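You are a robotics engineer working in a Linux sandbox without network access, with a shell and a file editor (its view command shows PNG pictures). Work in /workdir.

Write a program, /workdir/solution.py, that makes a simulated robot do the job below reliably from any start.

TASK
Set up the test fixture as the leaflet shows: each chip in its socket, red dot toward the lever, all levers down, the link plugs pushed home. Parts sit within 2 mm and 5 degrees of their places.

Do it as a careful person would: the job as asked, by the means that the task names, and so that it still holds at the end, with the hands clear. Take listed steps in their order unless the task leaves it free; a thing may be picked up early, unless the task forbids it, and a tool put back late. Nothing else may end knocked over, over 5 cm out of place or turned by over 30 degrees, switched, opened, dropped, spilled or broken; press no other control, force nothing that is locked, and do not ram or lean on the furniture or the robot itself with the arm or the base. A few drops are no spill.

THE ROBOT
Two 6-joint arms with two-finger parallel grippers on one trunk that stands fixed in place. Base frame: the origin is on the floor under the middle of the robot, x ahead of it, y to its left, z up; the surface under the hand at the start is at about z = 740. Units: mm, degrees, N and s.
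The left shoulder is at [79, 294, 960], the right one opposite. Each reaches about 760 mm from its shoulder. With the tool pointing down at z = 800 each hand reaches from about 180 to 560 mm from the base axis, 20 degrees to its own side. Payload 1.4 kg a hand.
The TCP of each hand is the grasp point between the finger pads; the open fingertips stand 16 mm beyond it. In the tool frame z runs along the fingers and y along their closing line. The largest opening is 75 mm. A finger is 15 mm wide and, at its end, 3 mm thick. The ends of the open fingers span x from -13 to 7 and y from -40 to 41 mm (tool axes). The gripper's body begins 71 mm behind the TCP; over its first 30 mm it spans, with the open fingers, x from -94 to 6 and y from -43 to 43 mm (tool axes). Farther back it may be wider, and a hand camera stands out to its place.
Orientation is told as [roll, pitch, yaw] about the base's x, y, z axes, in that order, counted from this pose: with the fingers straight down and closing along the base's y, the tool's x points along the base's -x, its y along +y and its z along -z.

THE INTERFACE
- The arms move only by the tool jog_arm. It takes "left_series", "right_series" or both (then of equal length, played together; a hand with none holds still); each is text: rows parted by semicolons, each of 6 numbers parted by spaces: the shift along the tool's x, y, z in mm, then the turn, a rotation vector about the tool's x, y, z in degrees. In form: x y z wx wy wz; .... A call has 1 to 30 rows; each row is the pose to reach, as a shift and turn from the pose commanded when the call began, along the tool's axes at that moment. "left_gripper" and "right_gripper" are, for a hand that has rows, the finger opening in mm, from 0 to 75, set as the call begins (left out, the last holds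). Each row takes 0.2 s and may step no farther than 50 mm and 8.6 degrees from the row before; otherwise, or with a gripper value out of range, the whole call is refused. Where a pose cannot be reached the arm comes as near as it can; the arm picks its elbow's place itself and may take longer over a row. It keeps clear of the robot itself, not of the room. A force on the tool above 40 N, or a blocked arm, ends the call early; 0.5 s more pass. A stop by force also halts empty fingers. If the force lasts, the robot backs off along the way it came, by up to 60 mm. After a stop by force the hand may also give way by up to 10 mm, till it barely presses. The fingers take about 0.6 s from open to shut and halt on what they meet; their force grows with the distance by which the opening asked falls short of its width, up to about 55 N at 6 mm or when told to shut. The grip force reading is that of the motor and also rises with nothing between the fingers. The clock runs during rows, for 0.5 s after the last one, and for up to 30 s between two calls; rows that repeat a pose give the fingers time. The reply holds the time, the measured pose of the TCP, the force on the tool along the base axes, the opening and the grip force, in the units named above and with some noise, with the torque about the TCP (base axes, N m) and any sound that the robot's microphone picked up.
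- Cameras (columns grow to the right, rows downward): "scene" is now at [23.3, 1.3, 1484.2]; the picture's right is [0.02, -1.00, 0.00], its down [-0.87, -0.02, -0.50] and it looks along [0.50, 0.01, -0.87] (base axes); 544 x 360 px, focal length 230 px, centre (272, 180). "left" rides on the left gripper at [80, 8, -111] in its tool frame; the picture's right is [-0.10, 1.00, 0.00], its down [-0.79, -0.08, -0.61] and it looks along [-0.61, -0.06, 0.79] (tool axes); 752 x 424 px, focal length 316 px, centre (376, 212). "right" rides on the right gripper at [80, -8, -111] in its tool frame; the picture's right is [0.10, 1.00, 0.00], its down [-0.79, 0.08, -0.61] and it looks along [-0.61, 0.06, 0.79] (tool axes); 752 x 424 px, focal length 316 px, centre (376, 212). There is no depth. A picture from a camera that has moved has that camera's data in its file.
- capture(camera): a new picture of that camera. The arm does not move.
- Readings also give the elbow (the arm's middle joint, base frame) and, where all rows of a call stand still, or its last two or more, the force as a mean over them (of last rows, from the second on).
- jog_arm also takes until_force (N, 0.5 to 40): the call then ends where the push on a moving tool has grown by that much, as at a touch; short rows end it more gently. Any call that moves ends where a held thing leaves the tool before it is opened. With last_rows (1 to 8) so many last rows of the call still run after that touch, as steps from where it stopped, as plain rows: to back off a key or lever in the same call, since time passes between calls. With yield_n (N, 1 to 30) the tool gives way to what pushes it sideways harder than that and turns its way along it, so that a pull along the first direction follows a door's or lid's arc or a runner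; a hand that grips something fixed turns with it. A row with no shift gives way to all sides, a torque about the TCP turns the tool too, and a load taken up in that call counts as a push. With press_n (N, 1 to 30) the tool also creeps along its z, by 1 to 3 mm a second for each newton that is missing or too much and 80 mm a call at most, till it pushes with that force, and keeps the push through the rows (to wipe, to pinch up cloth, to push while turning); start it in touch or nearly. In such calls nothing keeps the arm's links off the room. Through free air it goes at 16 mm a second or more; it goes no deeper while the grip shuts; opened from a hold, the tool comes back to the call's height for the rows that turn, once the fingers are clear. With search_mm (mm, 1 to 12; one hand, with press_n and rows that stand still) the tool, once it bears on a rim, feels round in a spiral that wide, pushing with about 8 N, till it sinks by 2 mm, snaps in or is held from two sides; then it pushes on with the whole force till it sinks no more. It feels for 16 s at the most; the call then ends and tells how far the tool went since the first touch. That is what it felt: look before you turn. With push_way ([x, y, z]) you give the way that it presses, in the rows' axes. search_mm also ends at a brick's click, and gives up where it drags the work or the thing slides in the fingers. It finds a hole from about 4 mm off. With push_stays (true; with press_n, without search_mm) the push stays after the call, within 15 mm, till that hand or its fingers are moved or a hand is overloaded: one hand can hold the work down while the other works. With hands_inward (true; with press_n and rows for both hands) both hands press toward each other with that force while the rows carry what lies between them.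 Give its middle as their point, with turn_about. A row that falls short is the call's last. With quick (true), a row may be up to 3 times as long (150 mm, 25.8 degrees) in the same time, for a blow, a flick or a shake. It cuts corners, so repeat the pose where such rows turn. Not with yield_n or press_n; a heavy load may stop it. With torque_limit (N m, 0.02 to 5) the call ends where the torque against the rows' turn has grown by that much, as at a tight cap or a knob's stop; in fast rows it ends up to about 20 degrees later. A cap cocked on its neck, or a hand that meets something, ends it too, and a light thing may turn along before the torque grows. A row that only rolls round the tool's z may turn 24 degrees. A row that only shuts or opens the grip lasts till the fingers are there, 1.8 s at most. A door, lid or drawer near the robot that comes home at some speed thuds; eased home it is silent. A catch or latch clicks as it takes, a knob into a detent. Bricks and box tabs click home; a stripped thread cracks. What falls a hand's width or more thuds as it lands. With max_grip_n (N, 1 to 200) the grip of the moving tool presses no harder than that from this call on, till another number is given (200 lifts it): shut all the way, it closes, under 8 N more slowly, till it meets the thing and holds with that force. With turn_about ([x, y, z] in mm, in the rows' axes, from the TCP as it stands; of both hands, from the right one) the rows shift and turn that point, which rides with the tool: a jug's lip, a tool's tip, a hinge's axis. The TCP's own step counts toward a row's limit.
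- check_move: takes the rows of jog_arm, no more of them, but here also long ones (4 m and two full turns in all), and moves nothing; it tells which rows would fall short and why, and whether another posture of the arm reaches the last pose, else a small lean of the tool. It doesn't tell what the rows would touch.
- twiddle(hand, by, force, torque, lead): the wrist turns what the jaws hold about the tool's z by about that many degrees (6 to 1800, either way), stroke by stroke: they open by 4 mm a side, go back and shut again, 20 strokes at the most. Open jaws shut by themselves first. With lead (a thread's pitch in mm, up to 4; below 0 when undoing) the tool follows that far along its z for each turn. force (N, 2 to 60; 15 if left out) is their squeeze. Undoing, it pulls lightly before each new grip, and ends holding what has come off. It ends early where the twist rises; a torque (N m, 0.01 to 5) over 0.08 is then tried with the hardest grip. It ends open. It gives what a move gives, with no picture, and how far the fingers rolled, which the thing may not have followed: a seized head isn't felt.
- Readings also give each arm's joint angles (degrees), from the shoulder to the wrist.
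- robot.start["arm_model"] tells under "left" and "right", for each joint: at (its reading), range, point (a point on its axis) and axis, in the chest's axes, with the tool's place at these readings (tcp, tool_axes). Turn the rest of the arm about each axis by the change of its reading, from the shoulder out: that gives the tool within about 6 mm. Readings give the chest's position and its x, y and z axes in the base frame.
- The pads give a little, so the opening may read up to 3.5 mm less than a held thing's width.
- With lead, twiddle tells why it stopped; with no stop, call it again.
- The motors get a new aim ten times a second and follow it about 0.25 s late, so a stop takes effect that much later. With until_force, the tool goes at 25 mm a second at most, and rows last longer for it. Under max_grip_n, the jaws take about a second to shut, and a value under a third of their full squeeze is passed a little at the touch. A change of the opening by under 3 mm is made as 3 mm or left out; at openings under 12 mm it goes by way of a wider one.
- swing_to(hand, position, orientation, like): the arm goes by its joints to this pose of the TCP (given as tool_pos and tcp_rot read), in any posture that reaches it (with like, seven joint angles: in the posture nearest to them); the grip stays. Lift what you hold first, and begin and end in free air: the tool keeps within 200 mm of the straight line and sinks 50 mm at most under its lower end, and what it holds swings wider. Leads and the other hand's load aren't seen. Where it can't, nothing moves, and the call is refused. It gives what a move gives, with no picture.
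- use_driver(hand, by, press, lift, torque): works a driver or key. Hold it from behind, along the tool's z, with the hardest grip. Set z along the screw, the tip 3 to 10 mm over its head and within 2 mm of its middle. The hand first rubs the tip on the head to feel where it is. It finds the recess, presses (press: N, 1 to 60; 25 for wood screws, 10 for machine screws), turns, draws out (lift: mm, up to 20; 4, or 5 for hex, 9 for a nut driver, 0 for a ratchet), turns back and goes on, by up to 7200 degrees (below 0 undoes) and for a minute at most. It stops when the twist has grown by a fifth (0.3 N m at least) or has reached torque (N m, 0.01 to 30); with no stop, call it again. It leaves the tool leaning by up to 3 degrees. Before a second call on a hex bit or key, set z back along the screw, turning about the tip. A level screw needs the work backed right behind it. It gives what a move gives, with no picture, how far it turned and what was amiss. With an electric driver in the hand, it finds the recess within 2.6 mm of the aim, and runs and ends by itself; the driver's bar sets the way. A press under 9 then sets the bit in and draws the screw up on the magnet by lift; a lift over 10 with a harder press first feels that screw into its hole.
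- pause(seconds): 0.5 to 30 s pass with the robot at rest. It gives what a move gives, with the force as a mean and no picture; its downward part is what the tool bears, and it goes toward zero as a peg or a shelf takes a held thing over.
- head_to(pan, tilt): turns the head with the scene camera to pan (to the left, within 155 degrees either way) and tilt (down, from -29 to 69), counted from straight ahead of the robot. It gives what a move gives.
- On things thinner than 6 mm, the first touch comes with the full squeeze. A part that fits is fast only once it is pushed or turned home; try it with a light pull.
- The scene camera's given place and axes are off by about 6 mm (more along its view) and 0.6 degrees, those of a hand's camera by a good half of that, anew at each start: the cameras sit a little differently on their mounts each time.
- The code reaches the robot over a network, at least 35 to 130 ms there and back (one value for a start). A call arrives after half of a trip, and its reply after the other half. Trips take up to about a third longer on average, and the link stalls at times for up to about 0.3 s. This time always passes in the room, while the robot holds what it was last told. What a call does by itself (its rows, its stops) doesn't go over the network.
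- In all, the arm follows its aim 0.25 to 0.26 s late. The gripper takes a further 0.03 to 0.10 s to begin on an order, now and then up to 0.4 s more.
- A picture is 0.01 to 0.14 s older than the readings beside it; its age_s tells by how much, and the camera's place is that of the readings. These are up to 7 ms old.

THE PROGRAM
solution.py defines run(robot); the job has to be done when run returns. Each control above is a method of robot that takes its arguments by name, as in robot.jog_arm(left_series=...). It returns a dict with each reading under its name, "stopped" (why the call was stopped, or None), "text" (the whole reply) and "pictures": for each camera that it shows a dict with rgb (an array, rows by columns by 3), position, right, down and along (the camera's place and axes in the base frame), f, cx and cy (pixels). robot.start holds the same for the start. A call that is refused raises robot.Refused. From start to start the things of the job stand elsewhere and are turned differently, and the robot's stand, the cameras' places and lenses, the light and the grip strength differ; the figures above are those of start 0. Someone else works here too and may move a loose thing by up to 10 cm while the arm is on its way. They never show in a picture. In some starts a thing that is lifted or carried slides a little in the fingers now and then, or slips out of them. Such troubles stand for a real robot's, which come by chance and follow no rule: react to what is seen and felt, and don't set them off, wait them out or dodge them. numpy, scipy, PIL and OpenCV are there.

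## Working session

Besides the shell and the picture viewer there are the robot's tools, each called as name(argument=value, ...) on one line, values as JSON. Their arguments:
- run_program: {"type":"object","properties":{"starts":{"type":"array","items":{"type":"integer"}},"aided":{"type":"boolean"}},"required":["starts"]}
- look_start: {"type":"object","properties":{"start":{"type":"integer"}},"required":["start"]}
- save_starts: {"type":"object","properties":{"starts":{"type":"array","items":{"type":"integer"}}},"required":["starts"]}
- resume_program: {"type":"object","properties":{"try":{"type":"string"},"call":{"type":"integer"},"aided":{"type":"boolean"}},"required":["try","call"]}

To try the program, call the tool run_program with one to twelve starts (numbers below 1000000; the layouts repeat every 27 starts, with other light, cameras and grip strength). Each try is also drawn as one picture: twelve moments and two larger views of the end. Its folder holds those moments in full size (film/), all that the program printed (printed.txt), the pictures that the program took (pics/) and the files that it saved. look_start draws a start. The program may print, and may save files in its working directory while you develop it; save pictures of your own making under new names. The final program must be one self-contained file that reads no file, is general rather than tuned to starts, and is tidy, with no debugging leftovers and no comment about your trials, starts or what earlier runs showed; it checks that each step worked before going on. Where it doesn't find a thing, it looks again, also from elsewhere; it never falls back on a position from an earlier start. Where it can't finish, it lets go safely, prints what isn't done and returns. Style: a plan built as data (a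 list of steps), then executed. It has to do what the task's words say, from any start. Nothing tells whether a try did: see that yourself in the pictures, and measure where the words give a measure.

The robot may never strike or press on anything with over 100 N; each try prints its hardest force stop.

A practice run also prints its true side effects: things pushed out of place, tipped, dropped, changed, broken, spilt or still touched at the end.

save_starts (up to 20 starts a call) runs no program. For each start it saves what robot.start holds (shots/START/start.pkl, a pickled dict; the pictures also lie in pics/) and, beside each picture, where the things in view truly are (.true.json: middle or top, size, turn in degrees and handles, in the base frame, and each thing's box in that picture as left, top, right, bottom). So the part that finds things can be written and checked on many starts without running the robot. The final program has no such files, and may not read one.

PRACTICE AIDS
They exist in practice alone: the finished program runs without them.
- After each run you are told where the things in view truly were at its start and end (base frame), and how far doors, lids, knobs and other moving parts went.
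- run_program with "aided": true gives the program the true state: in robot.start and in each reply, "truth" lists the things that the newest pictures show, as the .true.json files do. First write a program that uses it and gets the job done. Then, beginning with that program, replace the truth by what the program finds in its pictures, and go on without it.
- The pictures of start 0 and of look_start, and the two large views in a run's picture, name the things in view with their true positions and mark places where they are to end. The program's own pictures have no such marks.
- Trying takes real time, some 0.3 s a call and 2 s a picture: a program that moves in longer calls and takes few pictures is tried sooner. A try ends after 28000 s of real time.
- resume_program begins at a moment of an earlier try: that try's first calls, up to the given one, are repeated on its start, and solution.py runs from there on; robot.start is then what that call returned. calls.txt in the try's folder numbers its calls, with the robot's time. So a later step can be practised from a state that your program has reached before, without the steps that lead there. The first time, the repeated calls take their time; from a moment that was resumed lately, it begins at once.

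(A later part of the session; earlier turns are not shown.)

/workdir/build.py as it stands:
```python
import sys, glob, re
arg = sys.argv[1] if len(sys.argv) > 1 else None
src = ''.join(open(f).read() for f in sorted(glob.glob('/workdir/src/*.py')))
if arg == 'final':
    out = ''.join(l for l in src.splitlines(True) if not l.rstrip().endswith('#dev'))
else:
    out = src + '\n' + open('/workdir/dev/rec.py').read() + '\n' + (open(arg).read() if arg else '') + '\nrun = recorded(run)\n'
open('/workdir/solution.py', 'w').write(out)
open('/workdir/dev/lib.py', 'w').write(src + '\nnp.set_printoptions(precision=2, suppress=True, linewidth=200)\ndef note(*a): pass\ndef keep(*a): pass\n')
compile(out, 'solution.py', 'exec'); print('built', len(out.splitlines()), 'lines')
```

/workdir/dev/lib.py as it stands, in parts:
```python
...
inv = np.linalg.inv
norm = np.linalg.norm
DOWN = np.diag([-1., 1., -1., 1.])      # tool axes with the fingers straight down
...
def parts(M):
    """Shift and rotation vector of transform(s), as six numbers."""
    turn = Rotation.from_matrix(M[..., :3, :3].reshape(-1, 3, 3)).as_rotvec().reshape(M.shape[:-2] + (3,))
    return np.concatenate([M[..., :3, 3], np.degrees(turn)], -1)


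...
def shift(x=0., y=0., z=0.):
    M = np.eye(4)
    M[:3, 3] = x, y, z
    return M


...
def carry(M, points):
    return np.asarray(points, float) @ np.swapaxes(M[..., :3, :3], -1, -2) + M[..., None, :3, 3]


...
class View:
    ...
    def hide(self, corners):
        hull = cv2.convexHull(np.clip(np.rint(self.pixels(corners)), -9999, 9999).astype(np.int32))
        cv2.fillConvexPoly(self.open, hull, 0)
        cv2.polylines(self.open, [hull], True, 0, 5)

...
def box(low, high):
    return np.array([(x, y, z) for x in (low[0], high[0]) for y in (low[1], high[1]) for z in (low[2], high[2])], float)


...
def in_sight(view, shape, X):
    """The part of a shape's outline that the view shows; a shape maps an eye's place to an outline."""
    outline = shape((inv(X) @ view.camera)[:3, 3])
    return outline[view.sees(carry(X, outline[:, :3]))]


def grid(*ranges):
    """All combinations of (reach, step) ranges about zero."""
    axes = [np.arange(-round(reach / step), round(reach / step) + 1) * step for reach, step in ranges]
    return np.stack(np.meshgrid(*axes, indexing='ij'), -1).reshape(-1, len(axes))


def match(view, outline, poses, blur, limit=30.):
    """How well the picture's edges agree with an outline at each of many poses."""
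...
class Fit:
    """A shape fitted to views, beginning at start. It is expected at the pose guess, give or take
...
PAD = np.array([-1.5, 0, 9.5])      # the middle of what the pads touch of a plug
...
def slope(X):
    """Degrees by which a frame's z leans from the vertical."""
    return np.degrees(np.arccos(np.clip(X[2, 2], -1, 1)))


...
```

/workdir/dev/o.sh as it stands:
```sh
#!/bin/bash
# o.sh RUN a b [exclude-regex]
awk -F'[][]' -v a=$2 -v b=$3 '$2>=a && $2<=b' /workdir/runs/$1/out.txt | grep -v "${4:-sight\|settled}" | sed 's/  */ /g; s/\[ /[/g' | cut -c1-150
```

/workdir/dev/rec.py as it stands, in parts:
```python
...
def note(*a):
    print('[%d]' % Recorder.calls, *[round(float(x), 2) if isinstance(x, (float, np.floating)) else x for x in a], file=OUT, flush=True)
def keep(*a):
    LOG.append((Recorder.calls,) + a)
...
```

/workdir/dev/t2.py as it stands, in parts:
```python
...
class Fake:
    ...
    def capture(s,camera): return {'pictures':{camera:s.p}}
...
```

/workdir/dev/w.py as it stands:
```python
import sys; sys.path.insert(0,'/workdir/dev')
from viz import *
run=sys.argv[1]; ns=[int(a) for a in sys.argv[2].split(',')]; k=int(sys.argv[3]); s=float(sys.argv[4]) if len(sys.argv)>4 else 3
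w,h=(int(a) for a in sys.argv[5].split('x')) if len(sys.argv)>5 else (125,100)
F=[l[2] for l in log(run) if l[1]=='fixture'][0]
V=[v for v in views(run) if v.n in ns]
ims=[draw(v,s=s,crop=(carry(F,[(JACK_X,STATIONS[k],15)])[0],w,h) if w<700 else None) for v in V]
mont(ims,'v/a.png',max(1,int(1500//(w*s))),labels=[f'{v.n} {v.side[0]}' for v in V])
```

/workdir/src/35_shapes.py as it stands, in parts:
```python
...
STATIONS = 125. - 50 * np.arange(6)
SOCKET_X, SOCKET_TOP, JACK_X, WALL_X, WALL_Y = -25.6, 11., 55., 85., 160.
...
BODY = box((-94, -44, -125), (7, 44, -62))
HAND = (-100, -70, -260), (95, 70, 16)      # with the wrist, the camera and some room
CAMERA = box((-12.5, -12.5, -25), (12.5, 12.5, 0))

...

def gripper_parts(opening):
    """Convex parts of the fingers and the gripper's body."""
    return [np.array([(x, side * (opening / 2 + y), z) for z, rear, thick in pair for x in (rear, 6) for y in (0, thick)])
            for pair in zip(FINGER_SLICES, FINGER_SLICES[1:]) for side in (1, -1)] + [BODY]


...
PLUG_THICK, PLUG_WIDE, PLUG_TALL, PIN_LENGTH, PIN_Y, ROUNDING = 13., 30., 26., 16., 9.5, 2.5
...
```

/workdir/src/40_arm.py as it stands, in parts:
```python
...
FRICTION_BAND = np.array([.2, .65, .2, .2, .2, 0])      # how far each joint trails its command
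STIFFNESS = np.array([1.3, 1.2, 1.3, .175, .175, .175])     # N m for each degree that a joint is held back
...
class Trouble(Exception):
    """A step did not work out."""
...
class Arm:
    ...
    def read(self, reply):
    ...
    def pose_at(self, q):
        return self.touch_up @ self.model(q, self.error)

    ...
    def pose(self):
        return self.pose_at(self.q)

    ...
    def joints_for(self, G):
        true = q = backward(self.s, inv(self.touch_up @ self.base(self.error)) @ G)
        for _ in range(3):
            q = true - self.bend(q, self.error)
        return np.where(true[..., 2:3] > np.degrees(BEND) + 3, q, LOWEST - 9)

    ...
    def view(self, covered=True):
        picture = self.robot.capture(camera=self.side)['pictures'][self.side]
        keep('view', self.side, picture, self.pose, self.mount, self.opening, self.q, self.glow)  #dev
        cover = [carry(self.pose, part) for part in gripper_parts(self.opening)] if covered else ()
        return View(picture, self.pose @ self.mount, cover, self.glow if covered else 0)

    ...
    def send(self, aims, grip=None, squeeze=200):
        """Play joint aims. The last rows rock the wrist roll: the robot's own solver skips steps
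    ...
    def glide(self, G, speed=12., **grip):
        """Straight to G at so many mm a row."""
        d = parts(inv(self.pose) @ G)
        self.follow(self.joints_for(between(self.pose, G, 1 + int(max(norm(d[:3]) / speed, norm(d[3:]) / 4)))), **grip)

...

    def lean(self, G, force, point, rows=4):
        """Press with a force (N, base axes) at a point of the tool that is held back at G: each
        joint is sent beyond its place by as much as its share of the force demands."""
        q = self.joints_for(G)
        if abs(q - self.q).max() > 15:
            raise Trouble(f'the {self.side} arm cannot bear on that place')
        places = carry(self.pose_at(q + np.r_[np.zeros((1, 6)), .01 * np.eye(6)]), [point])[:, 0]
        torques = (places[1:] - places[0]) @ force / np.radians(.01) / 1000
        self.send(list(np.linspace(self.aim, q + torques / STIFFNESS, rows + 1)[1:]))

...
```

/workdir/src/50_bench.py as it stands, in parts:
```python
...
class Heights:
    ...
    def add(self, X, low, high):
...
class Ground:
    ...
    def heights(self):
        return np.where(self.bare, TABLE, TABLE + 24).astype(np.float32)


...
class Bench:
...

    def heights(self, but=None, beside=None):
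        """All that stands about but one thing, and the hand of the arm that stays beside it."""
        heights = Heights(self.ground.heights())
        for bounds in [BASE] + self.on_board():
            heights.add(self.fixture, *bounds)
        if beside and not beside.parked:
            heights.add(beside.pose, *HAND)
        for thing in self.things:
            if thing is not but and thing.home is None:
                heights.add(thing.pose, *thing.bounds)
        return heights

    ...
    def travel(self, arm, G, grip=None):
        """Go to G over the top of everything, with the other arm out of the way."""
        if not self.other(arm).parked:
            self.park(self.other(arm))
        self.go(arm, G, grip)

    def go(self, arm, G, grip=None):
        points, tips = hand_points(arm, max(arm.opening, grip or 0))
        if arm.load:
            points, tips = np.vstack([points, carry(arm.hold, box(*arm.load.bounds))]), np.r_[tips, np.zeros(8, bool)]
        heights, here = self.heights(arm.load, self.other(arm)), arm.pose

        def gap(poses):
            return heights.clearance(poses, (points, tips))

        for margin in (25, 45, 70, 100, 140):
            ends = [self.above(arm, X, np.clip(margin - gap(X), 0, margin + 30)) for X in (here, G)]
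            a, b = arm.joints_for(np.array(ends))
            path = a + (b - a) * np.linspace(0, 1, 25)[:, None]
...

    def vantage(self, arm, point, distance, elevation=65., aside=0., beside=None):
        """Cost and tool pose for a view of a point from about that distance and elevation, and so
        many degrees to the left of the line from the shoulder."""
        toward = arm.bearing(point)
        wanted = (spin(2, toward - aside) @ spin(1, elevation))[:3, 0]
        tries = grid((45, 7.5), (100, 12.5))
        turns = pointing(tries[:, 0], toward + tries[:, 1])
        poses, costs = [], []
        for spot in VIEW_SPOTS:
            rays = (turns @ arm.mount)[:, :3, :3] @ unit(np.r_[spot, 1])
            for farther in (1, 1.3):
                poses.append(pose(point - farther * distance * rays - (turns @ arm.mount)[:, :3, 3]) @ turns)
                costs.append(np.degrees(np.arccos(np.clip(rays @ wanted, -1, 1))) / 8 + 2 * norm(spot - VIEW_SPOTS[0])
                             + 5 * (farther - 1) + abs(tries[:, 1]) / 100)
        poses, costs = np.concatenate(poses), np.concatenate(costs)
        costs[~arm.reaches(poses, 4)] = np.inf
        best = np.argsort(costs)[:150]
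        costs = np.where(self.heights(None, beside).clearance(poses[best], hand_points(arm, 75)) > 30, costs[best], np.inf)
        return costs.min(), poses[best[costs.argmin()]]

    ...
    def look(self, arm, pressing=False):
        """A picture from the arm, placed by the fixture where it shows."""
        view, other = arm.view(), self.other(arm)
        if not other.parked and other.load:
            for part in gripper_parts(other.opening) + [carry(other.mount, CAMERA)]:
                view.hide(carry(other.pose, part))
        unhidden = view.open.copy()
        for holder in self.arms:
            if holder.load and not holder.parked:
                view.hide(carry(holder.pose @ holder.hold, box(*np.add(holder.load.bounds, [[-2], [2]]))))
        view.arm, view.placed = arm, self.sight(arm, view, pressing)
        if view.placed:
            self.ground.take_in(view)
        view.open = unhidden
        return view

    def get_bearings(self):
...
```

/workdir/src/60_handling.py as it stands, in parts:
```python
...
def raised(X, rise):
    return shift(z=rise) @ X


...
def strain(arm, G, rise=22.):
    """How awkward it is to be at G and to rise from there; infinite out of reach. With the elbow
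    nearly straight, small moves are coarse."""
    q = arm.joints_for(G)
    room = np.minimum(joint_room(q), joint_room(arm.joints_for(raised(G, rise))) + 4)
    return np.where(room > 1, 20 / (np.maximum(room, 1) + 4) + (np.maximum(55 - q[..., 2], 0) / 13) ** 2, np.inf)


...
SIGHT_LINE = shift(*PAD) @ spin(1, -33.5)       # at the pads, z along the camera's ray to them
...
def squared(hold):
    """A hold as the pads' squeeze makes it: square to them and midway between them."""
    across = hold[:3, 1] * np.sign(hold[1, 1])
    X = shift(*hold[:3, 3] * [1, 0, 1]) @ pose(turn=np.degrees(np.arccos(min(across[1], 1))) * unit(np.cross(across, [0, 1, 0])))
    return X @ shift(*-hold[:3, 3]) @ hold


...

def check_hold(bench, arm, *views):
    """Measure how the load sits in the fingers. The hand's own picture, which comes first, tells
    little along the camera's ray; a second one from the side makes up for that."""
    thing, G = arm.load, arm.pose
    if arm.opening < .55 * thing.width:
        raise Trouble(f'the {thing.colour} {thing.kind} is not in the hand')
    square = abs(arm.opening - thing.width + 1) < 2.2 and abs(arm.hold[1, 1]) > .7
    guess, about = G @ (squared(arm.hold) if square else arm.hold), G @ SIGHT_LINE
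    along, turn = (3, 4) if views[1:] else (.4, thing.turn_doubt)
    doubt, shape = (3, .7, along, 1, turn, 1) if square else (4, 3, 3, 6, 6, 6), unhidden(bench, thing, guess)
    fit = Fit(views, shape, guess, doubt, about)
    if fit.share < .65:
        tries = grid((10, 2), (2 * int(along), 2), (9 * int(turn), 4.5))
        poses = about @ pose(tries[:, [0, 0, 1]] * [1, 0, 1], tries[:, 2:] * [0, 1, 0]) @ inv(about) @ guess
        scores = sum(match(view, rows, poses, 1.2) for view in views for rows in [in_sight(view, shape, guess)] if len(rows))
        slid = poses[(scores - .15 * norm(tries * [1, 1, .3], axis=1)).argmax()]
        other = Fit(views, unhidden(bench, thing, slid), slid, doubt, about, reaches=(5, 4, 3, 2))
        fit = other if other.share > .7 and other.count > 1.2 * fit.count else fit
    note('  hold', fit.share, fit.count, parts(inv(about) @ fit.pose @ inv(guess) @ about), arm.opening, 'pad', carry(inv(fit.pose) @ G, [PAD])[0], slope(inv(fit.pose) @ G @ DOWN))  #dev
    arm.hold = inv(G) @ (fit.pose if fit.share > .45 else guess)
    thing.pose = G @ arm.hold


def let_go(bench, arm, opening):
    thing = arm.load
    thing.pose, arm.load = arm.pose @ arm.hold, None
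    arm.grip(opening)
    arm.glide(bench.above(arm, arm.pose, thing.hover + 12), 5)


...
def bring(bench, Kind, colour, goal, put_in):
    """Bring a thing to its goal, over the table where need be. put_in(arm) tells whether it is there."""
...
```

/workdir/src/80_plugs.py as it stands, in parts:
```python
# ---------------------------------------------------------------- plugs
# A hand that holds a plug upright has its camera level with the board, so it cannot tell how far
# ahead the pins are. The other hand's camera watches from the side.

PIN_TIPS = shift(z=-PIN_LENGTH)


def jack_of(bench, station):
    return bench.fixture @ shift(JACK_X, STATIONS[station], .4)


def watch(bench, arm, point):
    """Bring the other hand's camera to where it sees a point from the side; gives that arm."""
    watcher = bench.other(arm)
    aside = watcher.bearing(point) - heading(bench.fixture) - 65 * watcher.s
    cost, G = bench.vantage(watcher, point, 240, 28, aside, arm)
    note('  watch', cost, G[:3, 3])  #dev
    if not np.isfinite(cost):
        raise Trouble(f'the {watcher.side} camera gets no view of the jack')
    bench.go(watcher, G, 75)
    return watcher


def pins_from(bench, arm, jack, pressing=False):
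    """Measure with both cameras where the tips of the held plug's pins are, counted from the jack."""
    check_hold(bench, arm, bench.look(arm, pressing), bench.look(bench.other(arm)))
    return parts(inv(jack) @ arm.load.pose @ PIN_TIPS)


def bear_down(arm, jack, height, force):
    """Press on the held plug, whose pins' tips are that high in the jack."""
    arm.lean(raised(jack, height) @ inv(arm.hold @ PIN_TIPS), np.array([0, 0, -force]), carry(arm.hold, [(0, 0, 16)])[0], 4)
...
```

View /workdir/v/a.png

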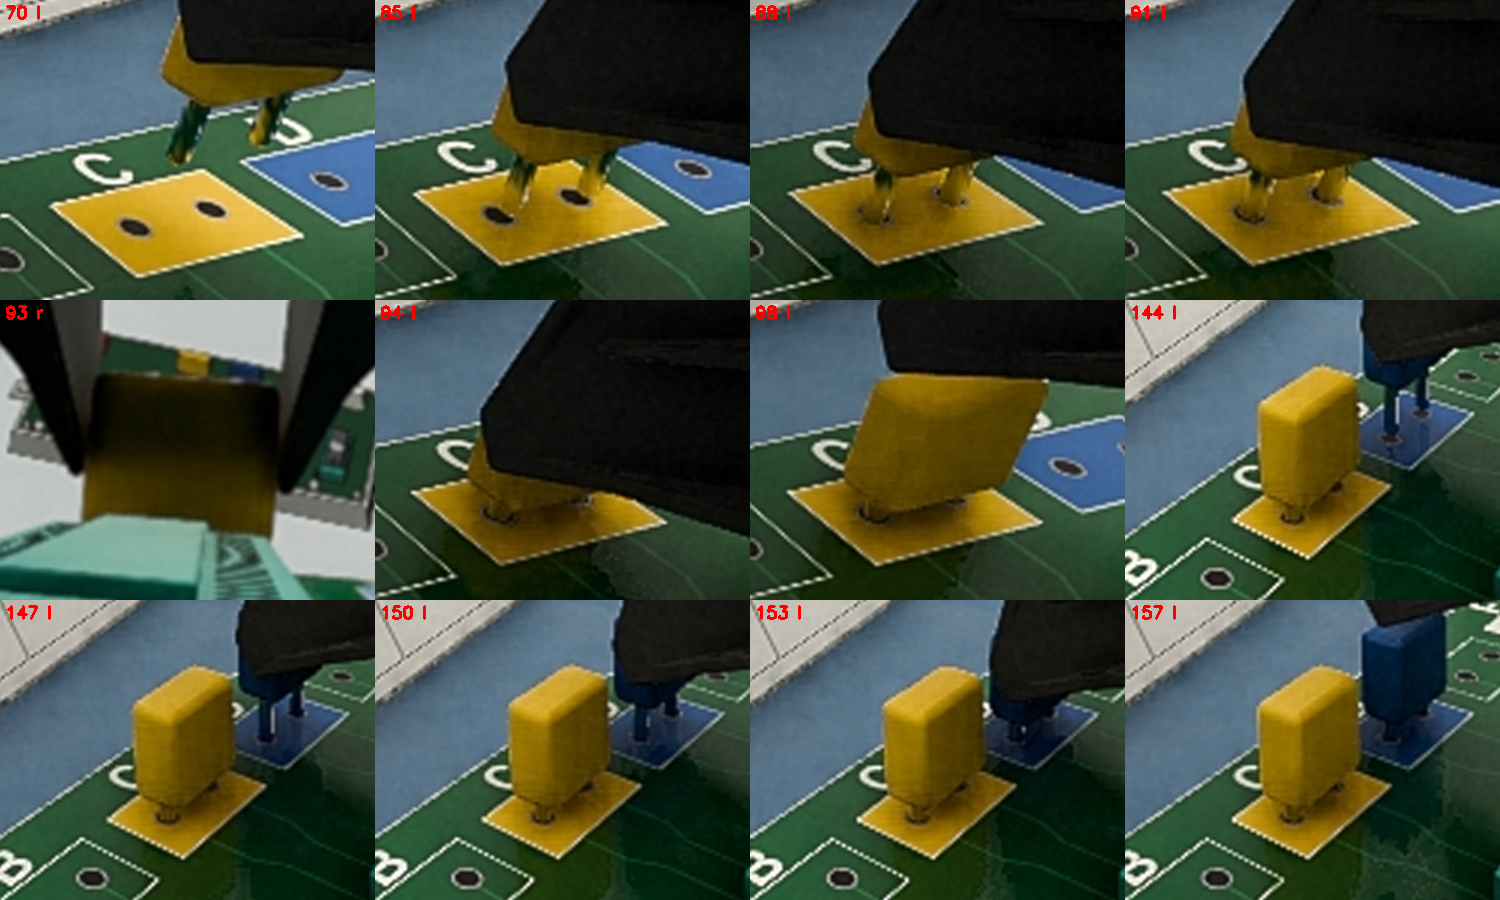

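```bash
cd /workdir && for r in 019_start31 019_start35 019_start38; do echo == $r; dev/o.sh $r 20 600 'sight\|settled\|hold\|again\|plug \(red\|yellow\|blue\|white\)\|over\|taken\|watch' | cut -c1-110 | head -64; done
```

```text
== 019_start31
[89] TROUBLE the yellow plug is not where it was
[106] route yellow 9.01 right 249 [619.23 -420.93 745.9 ] -146.25
[113] gripped 29.1
[115] stage 7.71 [340. 193. 746.5] -90.0
[123] route yellow 1.88 left 0 [339.79 181.34 746.1 ] -89.5
[134] gripped 29.1
[141] high [-0.57 1.64 21.37 0.24 0.66 -0.21]
[159] touch [0.91 1.17 -2.18 0.21 -1.64 -0.1 ] [-1.9 0.4 0.6]
[162] borne [-0.01 0.48 -5.04 -0.12 0.65 -0.17] [-1.2 1.9 3.2]
[165] push 12 [-0.83 -0.55 -14.91 -0.42 1.07 -0.41] [1.2 -1.1 10.3]
[168] push 20 [-5.07 -0.25 -26.89 0.27 1.58 -0.93] [-1.4 0.7 20.5]
[172] home 0.42 22 [-0.01 0.03 0.25 -0.04 -0.07 -0.24]
[178] route blue 8.17 right 120 [494.45 -427.54 745.29] -36.95
[187] gripped 29.1
[189] stage 7.69 [363.36 -427.44 746.5 ] -105.0
[196] route blue 1.77 right 0 [360.57 -439.94 745.87] -105.56
[205] gripped 29.1
[212] high [-2.99 -0.97 19.17 -0.17 2.68 0.14]
[237] touch [0.16 0.58 -0.72 0.01 3.07 -0.02] [-1.9 -1.4 1.7]
[240] borne [0.29 1.38 -2.77 0.33 0.45 0.58] [0.5 -0.3 6. ]
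[243] push 12 [-0.03 1.35 -6.56 0.21 0.23 0.95] [-0.2 -0.5 12.8]
[246] push 20 [-4.96 -0.25 -15.87 -0.74 1.15 1.15] [-2.1 -1.1 22. ]
[250] home 0.24 16 [-0. -0.03 19.2 -0.04 0.06 0.08]
[256] route white 8.43 right 60 [361.76 -2.17 744.98] 132.57
[266] gripped 29.1
[268] stage 7.74 [340. -267. 746.5] -90.0
[277] route white 1.84 right 0 [339.74 -278.97 745.93] -90.39
[285] gripped 29.1
[292] high [-0.23 -0.65 19.21 -0.22 0.07 0.08]
[320] touch [2.09 -0.65 -0.05 0.08 1.41 -0.33] [-1.6 0.5 1. ]
[327] touch [3.91 1.88 0.39 0.13 -1.41 0.33] [-0.1 -0.7 3.2]
[338] touch [4.51 2.17 0.86 0.46 -0.89 0.21] [-2.1 -1.5 3.3]
[354] touch [2.58 1.39 0.21 0.44 -0.98 -0.2 ] [-1. -0.5 1.7]
[361] high [-4.23 0.71 14.96 -0.63 1.05 0.22]
[389] touch [1.72 0.32 -0.6 0.81 0.64 0.1 ] [-1.2 0.6 0.5]
[392] borne [-0.37 2.41 -2.12 0.39 0.62 0.72] [0.8 0.2 4.8]
[421] touch [2.96 0.35 1.78 -0.64 -3.94 0.24] [-1.8 0.4 3.4]
[433] touch [0.99 0.04 0.48 0.12 -0.08 -0.25] [-2.6 -0.2 4.8]
[436] borne [-1.03 0.83 -3.88 0.08 0.64 0.06] [3.2 0.4 2.2]
[439] push 12 [-1.84 2.5 -12.62 0.03 1.02 0.49] [4.4 0.9 8.6]
[443] home 0.66 38 [-0.05 -0.04 5.59 0. -0.1 0.14]
== 019_start35
[34] route yellow 8.06 left 90 [329.03 21.57 744.62] -31.77
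[44] gripped 29.1
[46] stage 7.61 [360. 253. 746.5] -90.0
[53] route yellow 1.72 left 0 [359.3 240.92 746.19] -89.74
[63] gripped 29.1
[70] high [0.47 0.03 18.1 -0.04 -1.73 0.12]
[82] touch [0.64 -1.14 -1.42 -0.66 -2.96 -0.22] [-2.6 1.2 1.8]
[85] borne [-0.94 -0.74 -2.08 0.03 -0.92 0.02] [-1.7 0.3 4.6]
[88] push 12 [-0.02 0.39 -5.11 0.31 -1.3 -0.03] [-2. 0.8 15.5]
[91] push 20 [-4.47 3.45 -11.44 1.19 0.54 0.37] [-3.8 1.9 21.7]
[95] home 0.28 20 [0.01 -0.02 12.37 0.01 -0.01 -0. ]
[95] TROUBLE the left arm finds no clear way
[97] TROUBLE the left arm finds no clear way
[99] TROUBLE the left arm finds no clear way
[101] TROUBLE the left arm finds no clear way
[103] TROUBLE the left arm finds no clear way
[105] TROUBLE the left arm finds no clear way
[107] TROUBLE the left arm finds no clear way
[109] TROUBLE the left arm finds no clear way
[118] route white 8.21 right 93 [433.86 -180.48 744.68] 172.4
[125] gripped 29.1
[127] stage 7.76 [336.64 -207.44 746.5 ] -75.0
[135] route white 1.67 right 0 [339.34 -220.7 746.24] -76.16
[143] gripped 29.1
[150] high [-0.45 0.85 19.77 0.22 0.07 -0.04]
[171] touch [2.17 0.68 0.94 -0.05 1.38 -0.28] [-0.9 -1.1 2.7]
[178] touch [3.92 1.4 1.13 0.22 -1.43 -0.14] [0.1 -0.5 2.7]
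[201] touch [3.04 1.33 1.35 1.31 0.67 0.19] [-0.7 0.5 1.8]
[208] touch [1.69 0.51 1.39 0.43 -0.8 -0.12] [0.6 0.1 0.2]
[211] borne [0.73 0.63 -0.39 0.11 -0.36 0.01] [-1.7 0.4 5.2]
[218] high [-2.35 0.65 18.25 0.02 0.21 0.04]
[236] touch [2.09 0.47 1.44 0.66 -1.46 0.18] [0.2 0.2 1.5]
[257] touch [2.31 1.96 1.73 -0.36 -0.06 0.14] [-0.4 -0.8 2.1]
[285] touch [2.45 0.37 0.93 -0. -1.15 -0.52] [0. -0.4 2.1]
[298] touch [1.91 0.66 1.14 0.64 -1.01 -0.02] [-1.6 -0.7 0.6]
[299] stage 7.59 [336.64 -227.44 746.5 ] -75.0
[309] route white 1.66 right 0 [338.04 -239.92 745.94] -75.15
[319] gripped 29.1
[326] high [-0.86 -0. 18.81 -0.02 -0. 0.05]
[338] touch [2.07 0.89 0.62 0.62 0.14 -0.22] [-0.6 0.1 3.4]
[363] touch [2.05 1.29 0.78 0.52 0.17 0.1 ] [-1.2 1. 2.4]
[376] touch [4.13 2.05 0.54 0. -1.82 0.37] [-0.5 -0.6 2.5]
[401] touch [-0.19 0.52 0.83 0.65 0.45 0.08] [-0.9 -1.1 2. ]
[404] borne [-0.2 1.14 -0.44 0.31 0.17 0.47] [0.5 -0.5 4.9]
[411] high [-2.06 -0.61 18.78 0.13 0.27 0.02]
[421] touch [2.63 2.08 1.15 0.65 -1.11 -0.25] [-0.6 -1.3 1.7]
[440] touch [2.5 2.23 0.96 0.39 -1.12 0.37] [-0.1 -0.4 2.1]
[452] touch [5.01 1.27 1.06 0.85 -1.88 0.06] [-1.1 -0.1 1.1]
[474] touch [0.06 -0.22 1.04 0.18 0.71 0.14] [-1.9 0.3 2.4]
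[477] borne [-0.2 1.59 -0.31 0.2 -0.11 0.44] [0.2 1.2 5.5]
== 019_start38
[43] route yellow 8.18 right 120 [440.55 -525.94 744.97] -55.1
[50] gripped 29.1
[52] stage 7.71 [360. -213. 746.5] 90.0
[60] route yellow 1.83 right 0 [359.17 -199.71 746.26] 89.76
[68] gripped 29.1
[75] high [-0.33 1.78 19.37 0.01 -0.21 0.36]
[100] touch [0.75 -0.41 -1.62 -0.58 -2.04 0.55] [1. 0.2 0. ]
[103] borne [0.31 -0.2 -5.26 0.18 -0.81 0.01] [3.6 1.1 3.5]
[106] push 12 [-7.08 -0.13 -15.45 0.49 1.87 0.18] [3.2 0.8 8.6]
[110] home 0.61 33 [0.01 0.01 3.1 0. -0.01 0.18]
[117] route blue 8.11 right 90 [384.27 -354.66 744.67] -6.94
[125] gripped 29.1
[127] stage 7.73 [360. -213. 746.5] 90.0
[134] route blue 1.88 right 0 [358.69 -199.3 746.31] 91.06
[145] gripped 29.4
[152] high [-1.4 -0.18 18.06 -0.13 0.9 0.15]
[167] touch [2.44 0.07 -0.97 0.2 3.14 -0.42] [-1.1 -0.2 2.5]
[180] touch [0.66 -0.26 -1.1 0.66 2.1 0.2 ] [0.3 -0.4 1.5]
[183] borne [-0.36 1.47 -2.56 0.38 0.82 0.66] [0.1 -1. 5.1]
[186] push 12 [-2.83 1. -6.27 0.02 0.52 0.71] [1.3 0. 11.6]
[189] push 20 [-7.98 -1.55 -16.23 -0.61 1.65 0.82] [-4.5 -1.3 22.4]
[193] home 0.18 12 [0.01 0. 15.07 -0.01 0.03 -0.04]
[200] route white 8.82 right 150 [516.22 -545.81 745.94] -97.95
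[212] gripped 29.1
[214] stage 7.93 [360. -213. 746.5] 90.0
[222] route white 1.99 right 0 [357.62 -202.86 746.31] 89.75
[234] gripped 29.1
[241] high [-5.24 -2.36 17.64 0.21 2.91 -0.15]
[259] touch [-3.23 0.14 -1.07 0.94 0.82 0.17] [-2.6 -1.2 3.4]
[283] touch [-3.92 -0.29 -3.44 0.94 0.17 0.3 ] [-0.3 0.4 2.7]
[299] touch [4.15 -0.79 0.16 -0.25 -1.37 0.14] [-2.2 -0.3 2.2]
[316] touch [0.16 -0.38 -0.31 0.32 -2.47 -0.17] [-1. 0.4 2.3]
[319] borne [-3.55 -0.28 -5.07 -0. 0.64 -0.01] [2.6 -0.4 3.1]
[326] high [-4.99 -0.23 15.99 0.08 0.79 -0.04]
[353] touch [3.22 0.59 0.79 -0.02 0.13 -0.24] [-0.7 0.8 1.7]
[364] touch [3.05 0.48 -0.36 0.1 -1.66 0.25] [-2.5 0.7 3.1]
[380] touch [3.91 -0.89 -0.11 -0.17 -2. -0.06] [-3.1 -0.9 2.7]
[402] touch [2.61 -0.34 0.8 0.14 0.83 -0.1 ] [-0.9 1.1 0.7]
[403] stage 7.94 [363.36 -367.44 746.5 ] -105.0
[413] route white 1.83 right 0 [357.52 -381.67 746.33] -104.69
[420] gripped 29.1
[427] high [-6.36 -1.68 17.24 0.09 2.42 -0.25]
[445] touch [-2.43 -0.25 -1.23 0.1 1.02 0.24] [-2.5 0.2 4.7]
[464] touch [-3.02 -0.02 -0.96 -0.21 1.61 0.62] [-3.4 -0.3 5.1]
[481] touch [3.9 -0.73 0.24 0.25 -4.65 -0.01] [0.1 0.2 0.3]
[491] touch [4.88 0.43 0.71 0.27 -0.68 0.22] [-1.1 -0.1 0.3]
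[498] high [-4.31 -0.21 18.59 0.2 2.76 0.18]
[510] touch [-4.36 -0.55 -3.14 0.15 0.79 0.12] [-0.4 0.8 2. ]
[526] touch [-3.81 -0.64 -4.68 0.04 0.02 0.14] [0.5 -0.3 0.8]
[540] touch [3.93 1.47 -0.41 0.61 -3.84 0.59] [-2.1 -0.2 2.4]
[569] touch [-4.7 0.32 -1.54 -0.23 2.8 0.04] [-0.8 0. 1.6]
[570] stage 7.94 [363.36 -367.44 746.5 ] -105.0
```

```bash
cd /workdir && dev/o.sh 019_start35 150 178 'sight\|settled\|hold'; sed -n 165,172p runs/019_start35/calls.txt; cat > exp/e6.py <<'EOF'
def run(robot):
    st = robot.start
    R = Rotation.from_euler('xyz', st['right_tcp_rot'], degrees=True).as_matrix() @ DOWN[:3, :3]
    way = (R.T @ [0, 0, -1.]).tolist()
    def show(tag, d):
        print(tag, d['time'], d['right_tool_pos'], d['right_ft_force'], d['stopped'])
        p = robot.capture(camera='left')
        print([(t['centre'], t.get('yaw'), t.get('tilt')) for t in p.get('truth', []) if 'white link' in t['name']])
    show('start', st)
    d = robot.jog_arm(right_series='0 0 0 0 0 0; 0 0 0 0 0 0', press_n=25, search_mm=5, push_way=way)
    print(d['text'][:700]); show('searched', d)
    d = robot.pause(seconds=1); show('paused', d)
EOF
python3 build.py exp/e6.py
```

```text
[150] high [-0.45 0.85 19.77 0.22 0.07 -0.04]
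[153] over [-4.23 0.24 1.31 -0.26 2.71 0.2 ]
[159] over [0.8 0.79 -0.01 -0.18 1.8 -0.1 ]
[165] over [-1.53 -0.59 -0.57 -1. 2.48 -0.01]
[168] over [-0.02 0.11 0.97 -0.63 2.11 -0.07]
[171] touch [2.17 0.68 0.94 -0.05 1.38 -0.28] [-0.9 -1.1 2.7]
[175] over [-0.2 -0.54 -0.11 -0.15 0.09 -0.02]
[178] touch [3.92 1.4 1.13 0.22 -1.43 -0.14] [0.1 -0.5 2.7]
165 312.2 s capture
166 314.1 s jog_arm
167 314.2 s capture
168 314.4 s capture
169 316.7 s jog_arm
170 316.9 s capture
171 317.1 s capture
172 319.0 s jog_arm
built 1697 lines
```

resume_program(try="019_start35", call=167, aided=true)

```text
start 35: the program ran to its end; ended at 335 s after 5 calls; force stops 0; side effects: tb link white is still touched; picture: runs/020_start35/film.png
truly, at the start (base frame, mm): white chip middle [534.0, 327.0, 755.0], turned -79.0 degrees; purple chip middle [447.0, 358.0, 755.0], turned 101.0 degrees; grey chip middle [544.0, 280.0, 755.0], turned -79.0 degrees; purple chip middle [465.0, 264.0, 755.0], turned -79.0 degrees; white chip middle [456.0, 311.0, 755.0], turned 101.0 degrees; grey chip middle [525.0, 374.0, 755.0], turned -79.0 degrees; red link plug middle [562.0, -333.0, 746.0], turned -176.0 degrees; yellow link plug middle [313.0, 31.0, 746.0], turned 58.0 degrees; blue link plug middle [317.0, -82.0, 746.0], turned -118.0 degrees; white link plug middle [432.0, -176.0, 746.0], turned -97.0 degrees; socket five lever middle [454.0, -31.0, 801.0], turned to 0.0 degrees (shut 90.0, open 0.0); socket six lever middle [454.0, -81.0, 801.0], turned to 0.0 degrees (shut 90.0, open 0.0); socket four lever middle [454.0, 19.0, 801.0], turned to 0.0 degrees (shut 90.0, open 0.0); socket three lever middle [454.0, 69.0, 801.0], turned to 0.0 degrees (shut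 90.0, open 0.0); socket two lever middle [454.0, 119.0, 801.0], turned to 0.0 degrees (shut 90.0, open 0.0); socket one lever middle [454.0, 169.0, 801.0], turned to 0.0 degrees (shut 90.0, open 0.0)
truly, at the end (base frame, mm): white chip middle [534.0, 327.0, 755.0], turned -79.0 degrees; purple chip middle [447.0, 358.0, 755.0], turned 101.0 degrees; grey chip middle [544.0, 280.0, 755.0], turned -79.0 degrees; purple chip middle [465.0, 264.0, 755.0], turned -79.0 degrees; white chip middle [456.0, 311.0, 755.0], turned 101.0 degrees; grey chip middle [525.0, 374.0, 755.0], turned -79.0 degrees; red link plug middle [562.0, -333.0, 746.0], turned -176.0 degrees; yellow link plug middle [690.0, 36.0, 746.0], turned 72.0 degrees; blue link plug middle [317.0, -82.0, 746.0], turned -118.0 degrees; white link plug middle [590.0, -96.0, 796.0], turned 86.0 degrees; socket six lever middle [454.0, -81.0, 801.0], turned to 0.0 degrees (shut 90.0, open 0.0); socket five lever middle [454.0, -31.0, 801.0], turned to 0.0 degrees (shut 90.0, open 0.0); plug holder middle [490.0, -250.0, 751.0], turned -90.0 degrees; leaflet middle [788.0, 150.0, 873.0], turned -77.0 degrees; chip rest middle [495.0, 319.0, 748.0], turned -79.0 degrees; log book middle [825.0, -465.0, 746.0], turned -87.0 degrees
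truly, parts that move: socket five lever turns from 90 (shut) to 0 (open) degrees: 0 at the start, 0 to 0 on the way, 0 at the end; socket six lever turns from 90 (shut) to 0 (open) degrees: 0 at the start, 0 to 0 on the way, 0 at the end; socket four lever turns from 90 (shut) to 0 (open) degrees: 0 at the start, 0 to 0 on the way, 0 at the end; socket three lever turns from 90 (shut) to 0 (open) degrees: 0 at the start, 0 to 0 on the way, 0 at the end; socket two lever turns from 90 (shut) to 0 (open) degrees: 0 at the start, 0 to 0 on the way, 0 at the end; socket one lever turns from 90 (shut) to 0 (open) degrees: 0 at the start, 0 to 0 on the way, 0 at the end
start 314.2 [558.8, -91.6, 812.7] [-0.4, -0.8, 0.7] None
[([569.0, -94.0, 797.0], 90.0, 1)]
time: 333.2
left_tool_pos: [543.4, 65.1, 898.0]
left_tcp_rot: [0.5, -43.6, -40.4]
left_ft_force: [-1.0, 0.7, 0.5]
left_mean force: [-1.68, 0.74, 0.23]
left_ft_torque: [0.02, 0.01, 0.04]
left_grip_width: 75.0
left_gripper_force: 0.1
left_joint angles: [23.5, 33.8, 0.0, 87.5, 16.3, 78.9, -12.4]
left_elbow: [212.9, 233.0, 1179.0]
right_tool_pos: [576.4, -91.8, 807.8]
right_tcp_rot: [6.8, -63.3, -9.9]
right_ft_force: [-2.3, -2.7, 10.8]
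right_mean force: [-3.01, -0.2, 10.33]
right_ft_torque: [0.03, 0.53, 0.35]
right_grip_width: 29.1
right_gripper_force: 38.2
right_joint angles: [28.5, 45.3, 0.0, 106.3, -31.5, 117.3, 18.3]
right_elbow: [242.3, -201.1, 1145.9]
right joints allow a turn about the to
searched 333.2 [576.4, -91.8, 807.8] [-2.3, -2.7, 10.8] None
[([590.0, -96.0, 796.0], 86.0, 5)]
paused 335.0 [576.5, -91.7, 807.8] [-3.7, -3.0, 11.0] None
[([590.0, -96.0, 796.0], 86.0, 5)]
```

```bash
cd /workdir && dev/o.sh 019_start35 143 168 'settled'; python3 dev/w.py 019_start35 150,168,171,211 5 3; cp v/a.png v/b.png;  python3 dev/w.py 019_start38 241,256,259,299 5 3; python3 -c "
import cv2,numpy as np
cv2.imwrite('v/a.png',np.vstack([cv2.imread('v/b.png'),cv2.imread('v/a.png')]))"
```

```text
[143] gripped 29.1
[145] sight right 1.0 14 [-0.83 -0.68 -0.08 -0.02 0.01 0.04] 1.51
[145] hold 0.79 41 [-0.45 0.05 0.04 0.01 0. -0.09] 29.1 pad [-2.72 -0.04 17.02] 59.97
[147] watch 2.67 [549.29 57.81 903.42]
[149] sight right 0.9 113 [-0.78 -0.51 -0.02 0.03 -0.23 0.23] 1.51
[150] sight left 0.93 228 [-0.14 0.88 -0.47 -0.43 -0.08 -0.06] 1.48
[150] hold 0.45 39 [-1.72 -0.24 -2.54 -0.02 2.28 -0.26] 29.1 pad [-0.03 0.25 15.56] 62.25
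[150] high [-0.45 0.85 19.77 0.22 0.07 -0.04]
[152] sight right 0.82 67 [-0.07 0.23 -0.25 -0.03 -0.04 -0.17] 1.41
[153] sight left 0.91 177 [-0.08 -0.15 -0.17 -0.07 -0.01 -0. ] 1.46
[153] hold 0.61 46 [-2.11 -0.17 -2.13 -0.03 2.6 0.07] 29.1 pad [-0.38 0.16 15.15] 62.57
[153] over [-4.23 0.24 1.31 -0.26 2.71 0.2 ]
[158] sight right 0.82 63 [-0.24 0.37 0.46 -0.01 0. -0.23] 1.41
[159] sight left 0.92 187 [-0.45 -0.24 0.33 0.03 0.05 0.04] 1.53
[159] hold 0.55 44 [0.15 0. 0.54 0. -0.4 -0.04] 29.1 pad [-0.93 -0. 15.24] 62.17
[159] over [0.8 0.79 -0.01 -0.18 1.8 -0.1 ]
[164] sight right 0.84 68 [-0.02 0.03 -0.29 0.05 -0.04 -0.06] 1.41
[165] sight left 0.91 182 [-0.19 -0.14 0.16 0.03 -0.02 0.02] 1.55
[165] hold 0.46 37 [-0.16 0. -1.47 0.01 0.56 0.07] 29.1 pad [0.55 -0. 15.24] 62.73
[165] over [-1.53 -0.59 -0.57 -1. 2.48 -0.01]
[167] sight right 0.84 65 [-0.07 0.58 0.42 -0. 0.02 -0.15] 1.41
[168] sight left 0.91 189 [-0.09 -0.03 0.16 0.03 0.01 0.01] 1.58
[168] hold 0.36 30 [-0.03 0.07 -1.37 0.01 0.25 0.1 ] 29.1 pad [1.91 -0.07 15.37] 62.98
[168] over [-0.02 0.11 0.97 -0.63 2.11 -0.07]
```

View /workdir/v/a.png

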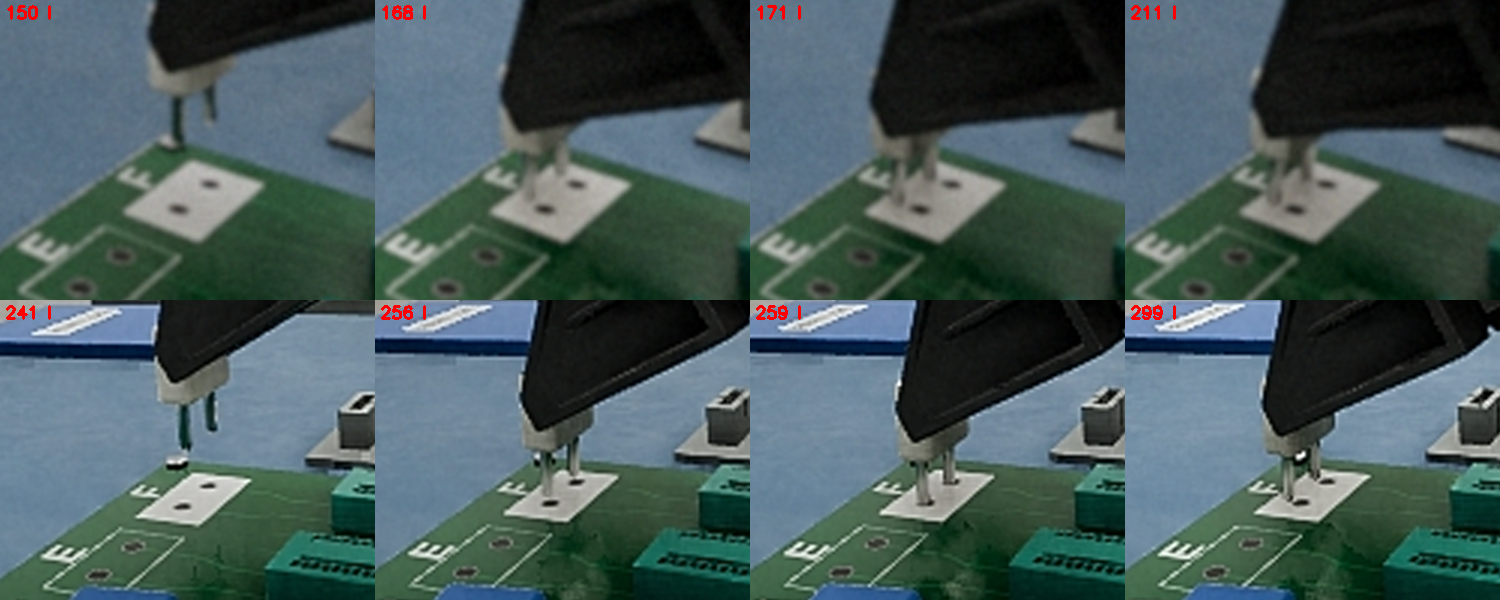

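```bash
cd /workdir
python3 - <<'EOF'
def sub(f,a,b,cnt=1):
    s=open(f).read(); assert a in s,(f,a); open(f,'w').write(s.replace(a,b,cnt))
f='src/40_arm.py'
s=open(f).read(); a=s.index('    def lean'); b=s.index('    def grip')
s=s[:a]+'''    def lean(self, G, force, point, rows=4, rub=np.zeros((0, 3))):
        """Press with a force (N, base axes) at a point of the tool that is held back at G: each
        joint is sent beyond its place by as much as its share of the force demands. Then keep
        that up while going through the shifts of rub."""
        q = self.joints_for(pose(np.r_[np.zeros((1, 3)), rub]) @ G)
        if abs(q - self.q).max() > 15:
            raise Trouble(f'the {self.side} arm cannot bear on that place')
        places = carry(self.pose_at(q[0] + np.r_[np.zeros((1, 6)), .01 * np.eye(6)]), [point])[:, 0]
        aims = q + (places[1:] - places[0]) @ force / np.radians(.01) / 1000 / STIFFNESS
        self.send([*np.linspace(self.aim, aims[0], rows + 1)[1:], *(aims[1:] + np.sign(np.diff(q, axis=0)) * FRICTION_BAND)])

'''+s[b:]
open(f,'w').write(s)
# drop the observer again
f='src/50_bench.py'
sub(f,'''    def heights(self, but=None, beside=None):
        """All that stands about but one thing, and the hand of the arm that stays beside it."""
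''','''    def heights(self, but=None):
''')
sub(f,'''        if beside and not beside.parked:
            heights.add(beside.pose, *HAND)
''','')
sub(f,"self.heights(arm.load, self.other(arm))","self.heights(arm.load)")
sub(f,", aside=0., beside=None)",", aside=0.)")
sub(f,"self.heights(None, beside)","self.heights()")
sub(f,'''        view, other = arm.view(), self.other(arm)
        if not other.parked and other.load:
            for part in gripper_parts(other.opening) + [carry(other.mount, CAMERA)]:
                view.hide(carry(other.pose, part))
        unhidden = view.open.copy()
        for holder in self.arms:
            if holder.load and not holder.parked:
                view.hide(carry(holder.pose @ holder.hold, box(*np.add(holder.load.bounds, [[-2], [2]]))))
''','''        view = arm.view()
        unhidden = view.open.copy()
        if arm.load:
            view.hide(carry(arm.pose @ arm.hold, box(*np.add(arm.load.bounds, [[-2], [2]]))))
''')
sub('src/35_shapes.py','''HAND = (-100, -70, -260), (95, 70, 16)      # with the wrist, the camera and some room
''','')
f='src/60_handling.py'
s=open(f).read(); a=s.index('def check_hold'); b=s.index('def let_go')
s=s[:a]+'''def check_hold(bench, arm, view):
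    """Measure how the load sits in the fingers. The picture tells little along the camera's ray."""
    thing, G = arm.load, arm.pose
    if arm.opening < .55 * thing.width:
        raise Trouble(f'the {thing.colour} {thing.kind} is not in the hand')
    square = abs(arm.opening - thing.width + 1) < 2.2 and abs(arm.hold[1, 1]) > .7
    guess, about = G @ (squared(arm.hold) if square else arm.hold), G @ SIGHT_LINE
    doubt, shape = (3, .7, .3, 1, thing.turn_doubt, 1) if square else (4, 3, 3, 6, 6, 6), unhidden(bench, thing, guess)
    fit, outline = Fit([view], shape, guess, doubt, about), in_sight(view, shape, guess)
    if fit.share < .6 and len(outline):
        tries = grid((10, 2), (9 * int(thing.turn_doubt), 4.5))
        poses = about @ pose(tries[:, :1] * [1, 0, 0], tries[:, 1:] * [0, 1, 0]) @ inv(about) @ guess
        slid = poses[(match(view, outline, poses, 1.2) - .15 * norm(tries * [1, .3], axis=1)).argmax()]
        other = Fit([view], shape, slid, doubt, about, reaches=(5, 4, 3, 2))
        fit = other if other.share > .7 and other.count > 1.2 * fit.count else fit
    note('  hold', fit.share, fit.count, parts(inv(about) @ fit.pose @ inv(guess) @ about), arm.opening, 'pad', carry(inv(fit.pose) @ G, [PAD])[0], slope(inv(fit.pose) @ G @ DOWN))  #dev
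    arm.hold = inv(G) @ (fit.pose if fit.share > .45 else guess)
    thing.pose = G @ arm.hold


'''+s[b:]
open(f,'w').write(s)
open('src/80_plugs.py','w').write('''# ---------------------------------------------------------------- plugs
# A hand that holds a plug upright has its camera level with the board and the jack out of sight,
# so the pins feel for their holes.

PIN_TIPS = shift(z=-PIN_LENGTH)


def jack_of(bench, station):
    return bench.fixture @ shift(JACK_X, STATIONS[station], .4)


def pins_from(arm, jack):
    """Where the tips of the held plug's pins are, counted from the jack."""
    return parts(inv(jack) @ arm.pose @ arm.hold @ PIN_TIPS)


def bear_down(arm, jack, height, force, rub=np.zeros((0, 3))):
    """Press on the held plug, whose pins' tips are that high over the jack."""
    arm.lean(raised(jack, height) @ inv(arm.hold @ PIN_TIPS), np.array([0, 0, -force]), carry(arm.hold, [(0, 0, -8)])[0], 4, rub @ jack[:3, :3].T)


def spiral(first, last, turns):
    angles = np.linspace(0, 2 * np.pi * turns, int(7 * turns))
    return np.linspace(first, last, len(angles))[:, None] * np.c_[np.cos(angles), .7 * np.sin(angles), 0 * angles]


def put_plug(bench, station, colour):
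    bring(bench, Plug, colour, jack_of(bench, station), lambda arm: insert_plug(bench, arm, station))


''')
EOF
cat > exp/r1.py <<'EOF'
def true_plug(b, c, jack):
    for t in b.robot.truth or []:
        if c + ' link' in t['name']:
            return np.array(t['centre']) - [0, 0, 21] - jack[:3, 3], t['tilt']
def insert_plug(b, arm, station):
    c = arm.load.colour
    for k in (station, {2: 5, 5: 3, 0: 2}[station]):
        jack = jack_of(b, k)
        if not np.isfinite(strain(arm, jack @ inv(arm.hold))): continue
        b.travel(arm, raised(jack, 16) @ inv(arm.hold @ PIN_TIPS))
        check_hold(b, arm, b.look(arm))
        for off, F in (((0, 0), 4), ((3, 0), 4), ((-3, 0), 4), ((0, 2), 4), ((2, -2), 6), ((-2, -2), 6), ((0, 0), 6)):
            J = jack @ shift(*off)
            arm.glide(raised(J, 3) @ inv(arm.hold @ PIN_TIPS), 5)
            check_hold(b, arm, b.look(arm))
            note('hover', k, off, F, pins_from(arm, jack)[:3], true_plug(b, c, jack))
            for r in ((1, 4.5, 3.3), (4.5, 8, 3.3)):
                bear_down(arm, J, 0, F, spiral(*r))
                e = pins_from(arm, jack); arm.view()
                note('   rubbed', e[:3], arm.force, true_plug(b, c, jack))
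                if e[2] < -3 - .55 * F: break
            arm.lean(arm.pose, np.zeros(3), PAD, 3)
            note('   relaxed', pins_from(arm, jack)[:3])
            arm.glide(raised(arm.pose, 14 - pins_from(arm, jack)[2]), 4)
            check_hold(b, arm, b.look(arm))
    jack = jack_of(b, station)
    b.travel(arm, raised(jack, 16) @ inv(arm.hold @ PIN_TIPS))
    check_hold(b, arm, b.look(arm))
    arm.glide(raised(jack, 3) @ inv(arm.hold @ PIN_TIPS), 5)
    check_hold(b, arm, b.look(arm))
    for r in ((1, 4.5, 3.3), (4.5, 8, 3.3)):
        bear_down(arm, jack, 0, 5, spiral(*r))
        e = pins_from(arm, jack); arm.view()
        note('   rubbed', e[:3], arm.force, true_plug(b, c, jack))
        if e[2] < -5.8: break
    else:
        return True
    for F in (10, 16, 22, 28, 33):
        bear_down(arm, jack, -12, F); arm.view()
        note('   push', F, pins_from(arm, jack)[:3], arm.force, true_plug(b, c, jack))
    bear_down(arm, jack, -16, 0); arm.view()
    note('   relaxed', pins_from(arm, jack)[:3], arm.force, true_plug(b, c, jack))
    plug = arm.load
    let_go(b, arm, 40)
    fit = Fit([b.look(arm)], unhidden(b, plug, jack), jack, (.3, .5, 5, 1, 1, 1))
    note('  home', fit.share, fit.count, parts(inv(jack) @ fit.pose), true_plug(b, c, jack))
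    return True
def run(robot):
    b = Bench(robot); b.get_bearings(); keep('fixture', b.fixture)
    k, c = ((2, 'yellow'), (5, 'white'), (0, 'red'))[int(robot.start['right_tool_pos'][0] * 10) % 3]
    put_plug(b, k, c)
EOF
python3 build.py exp/r1.py
```

```text
built 1666 lines
```

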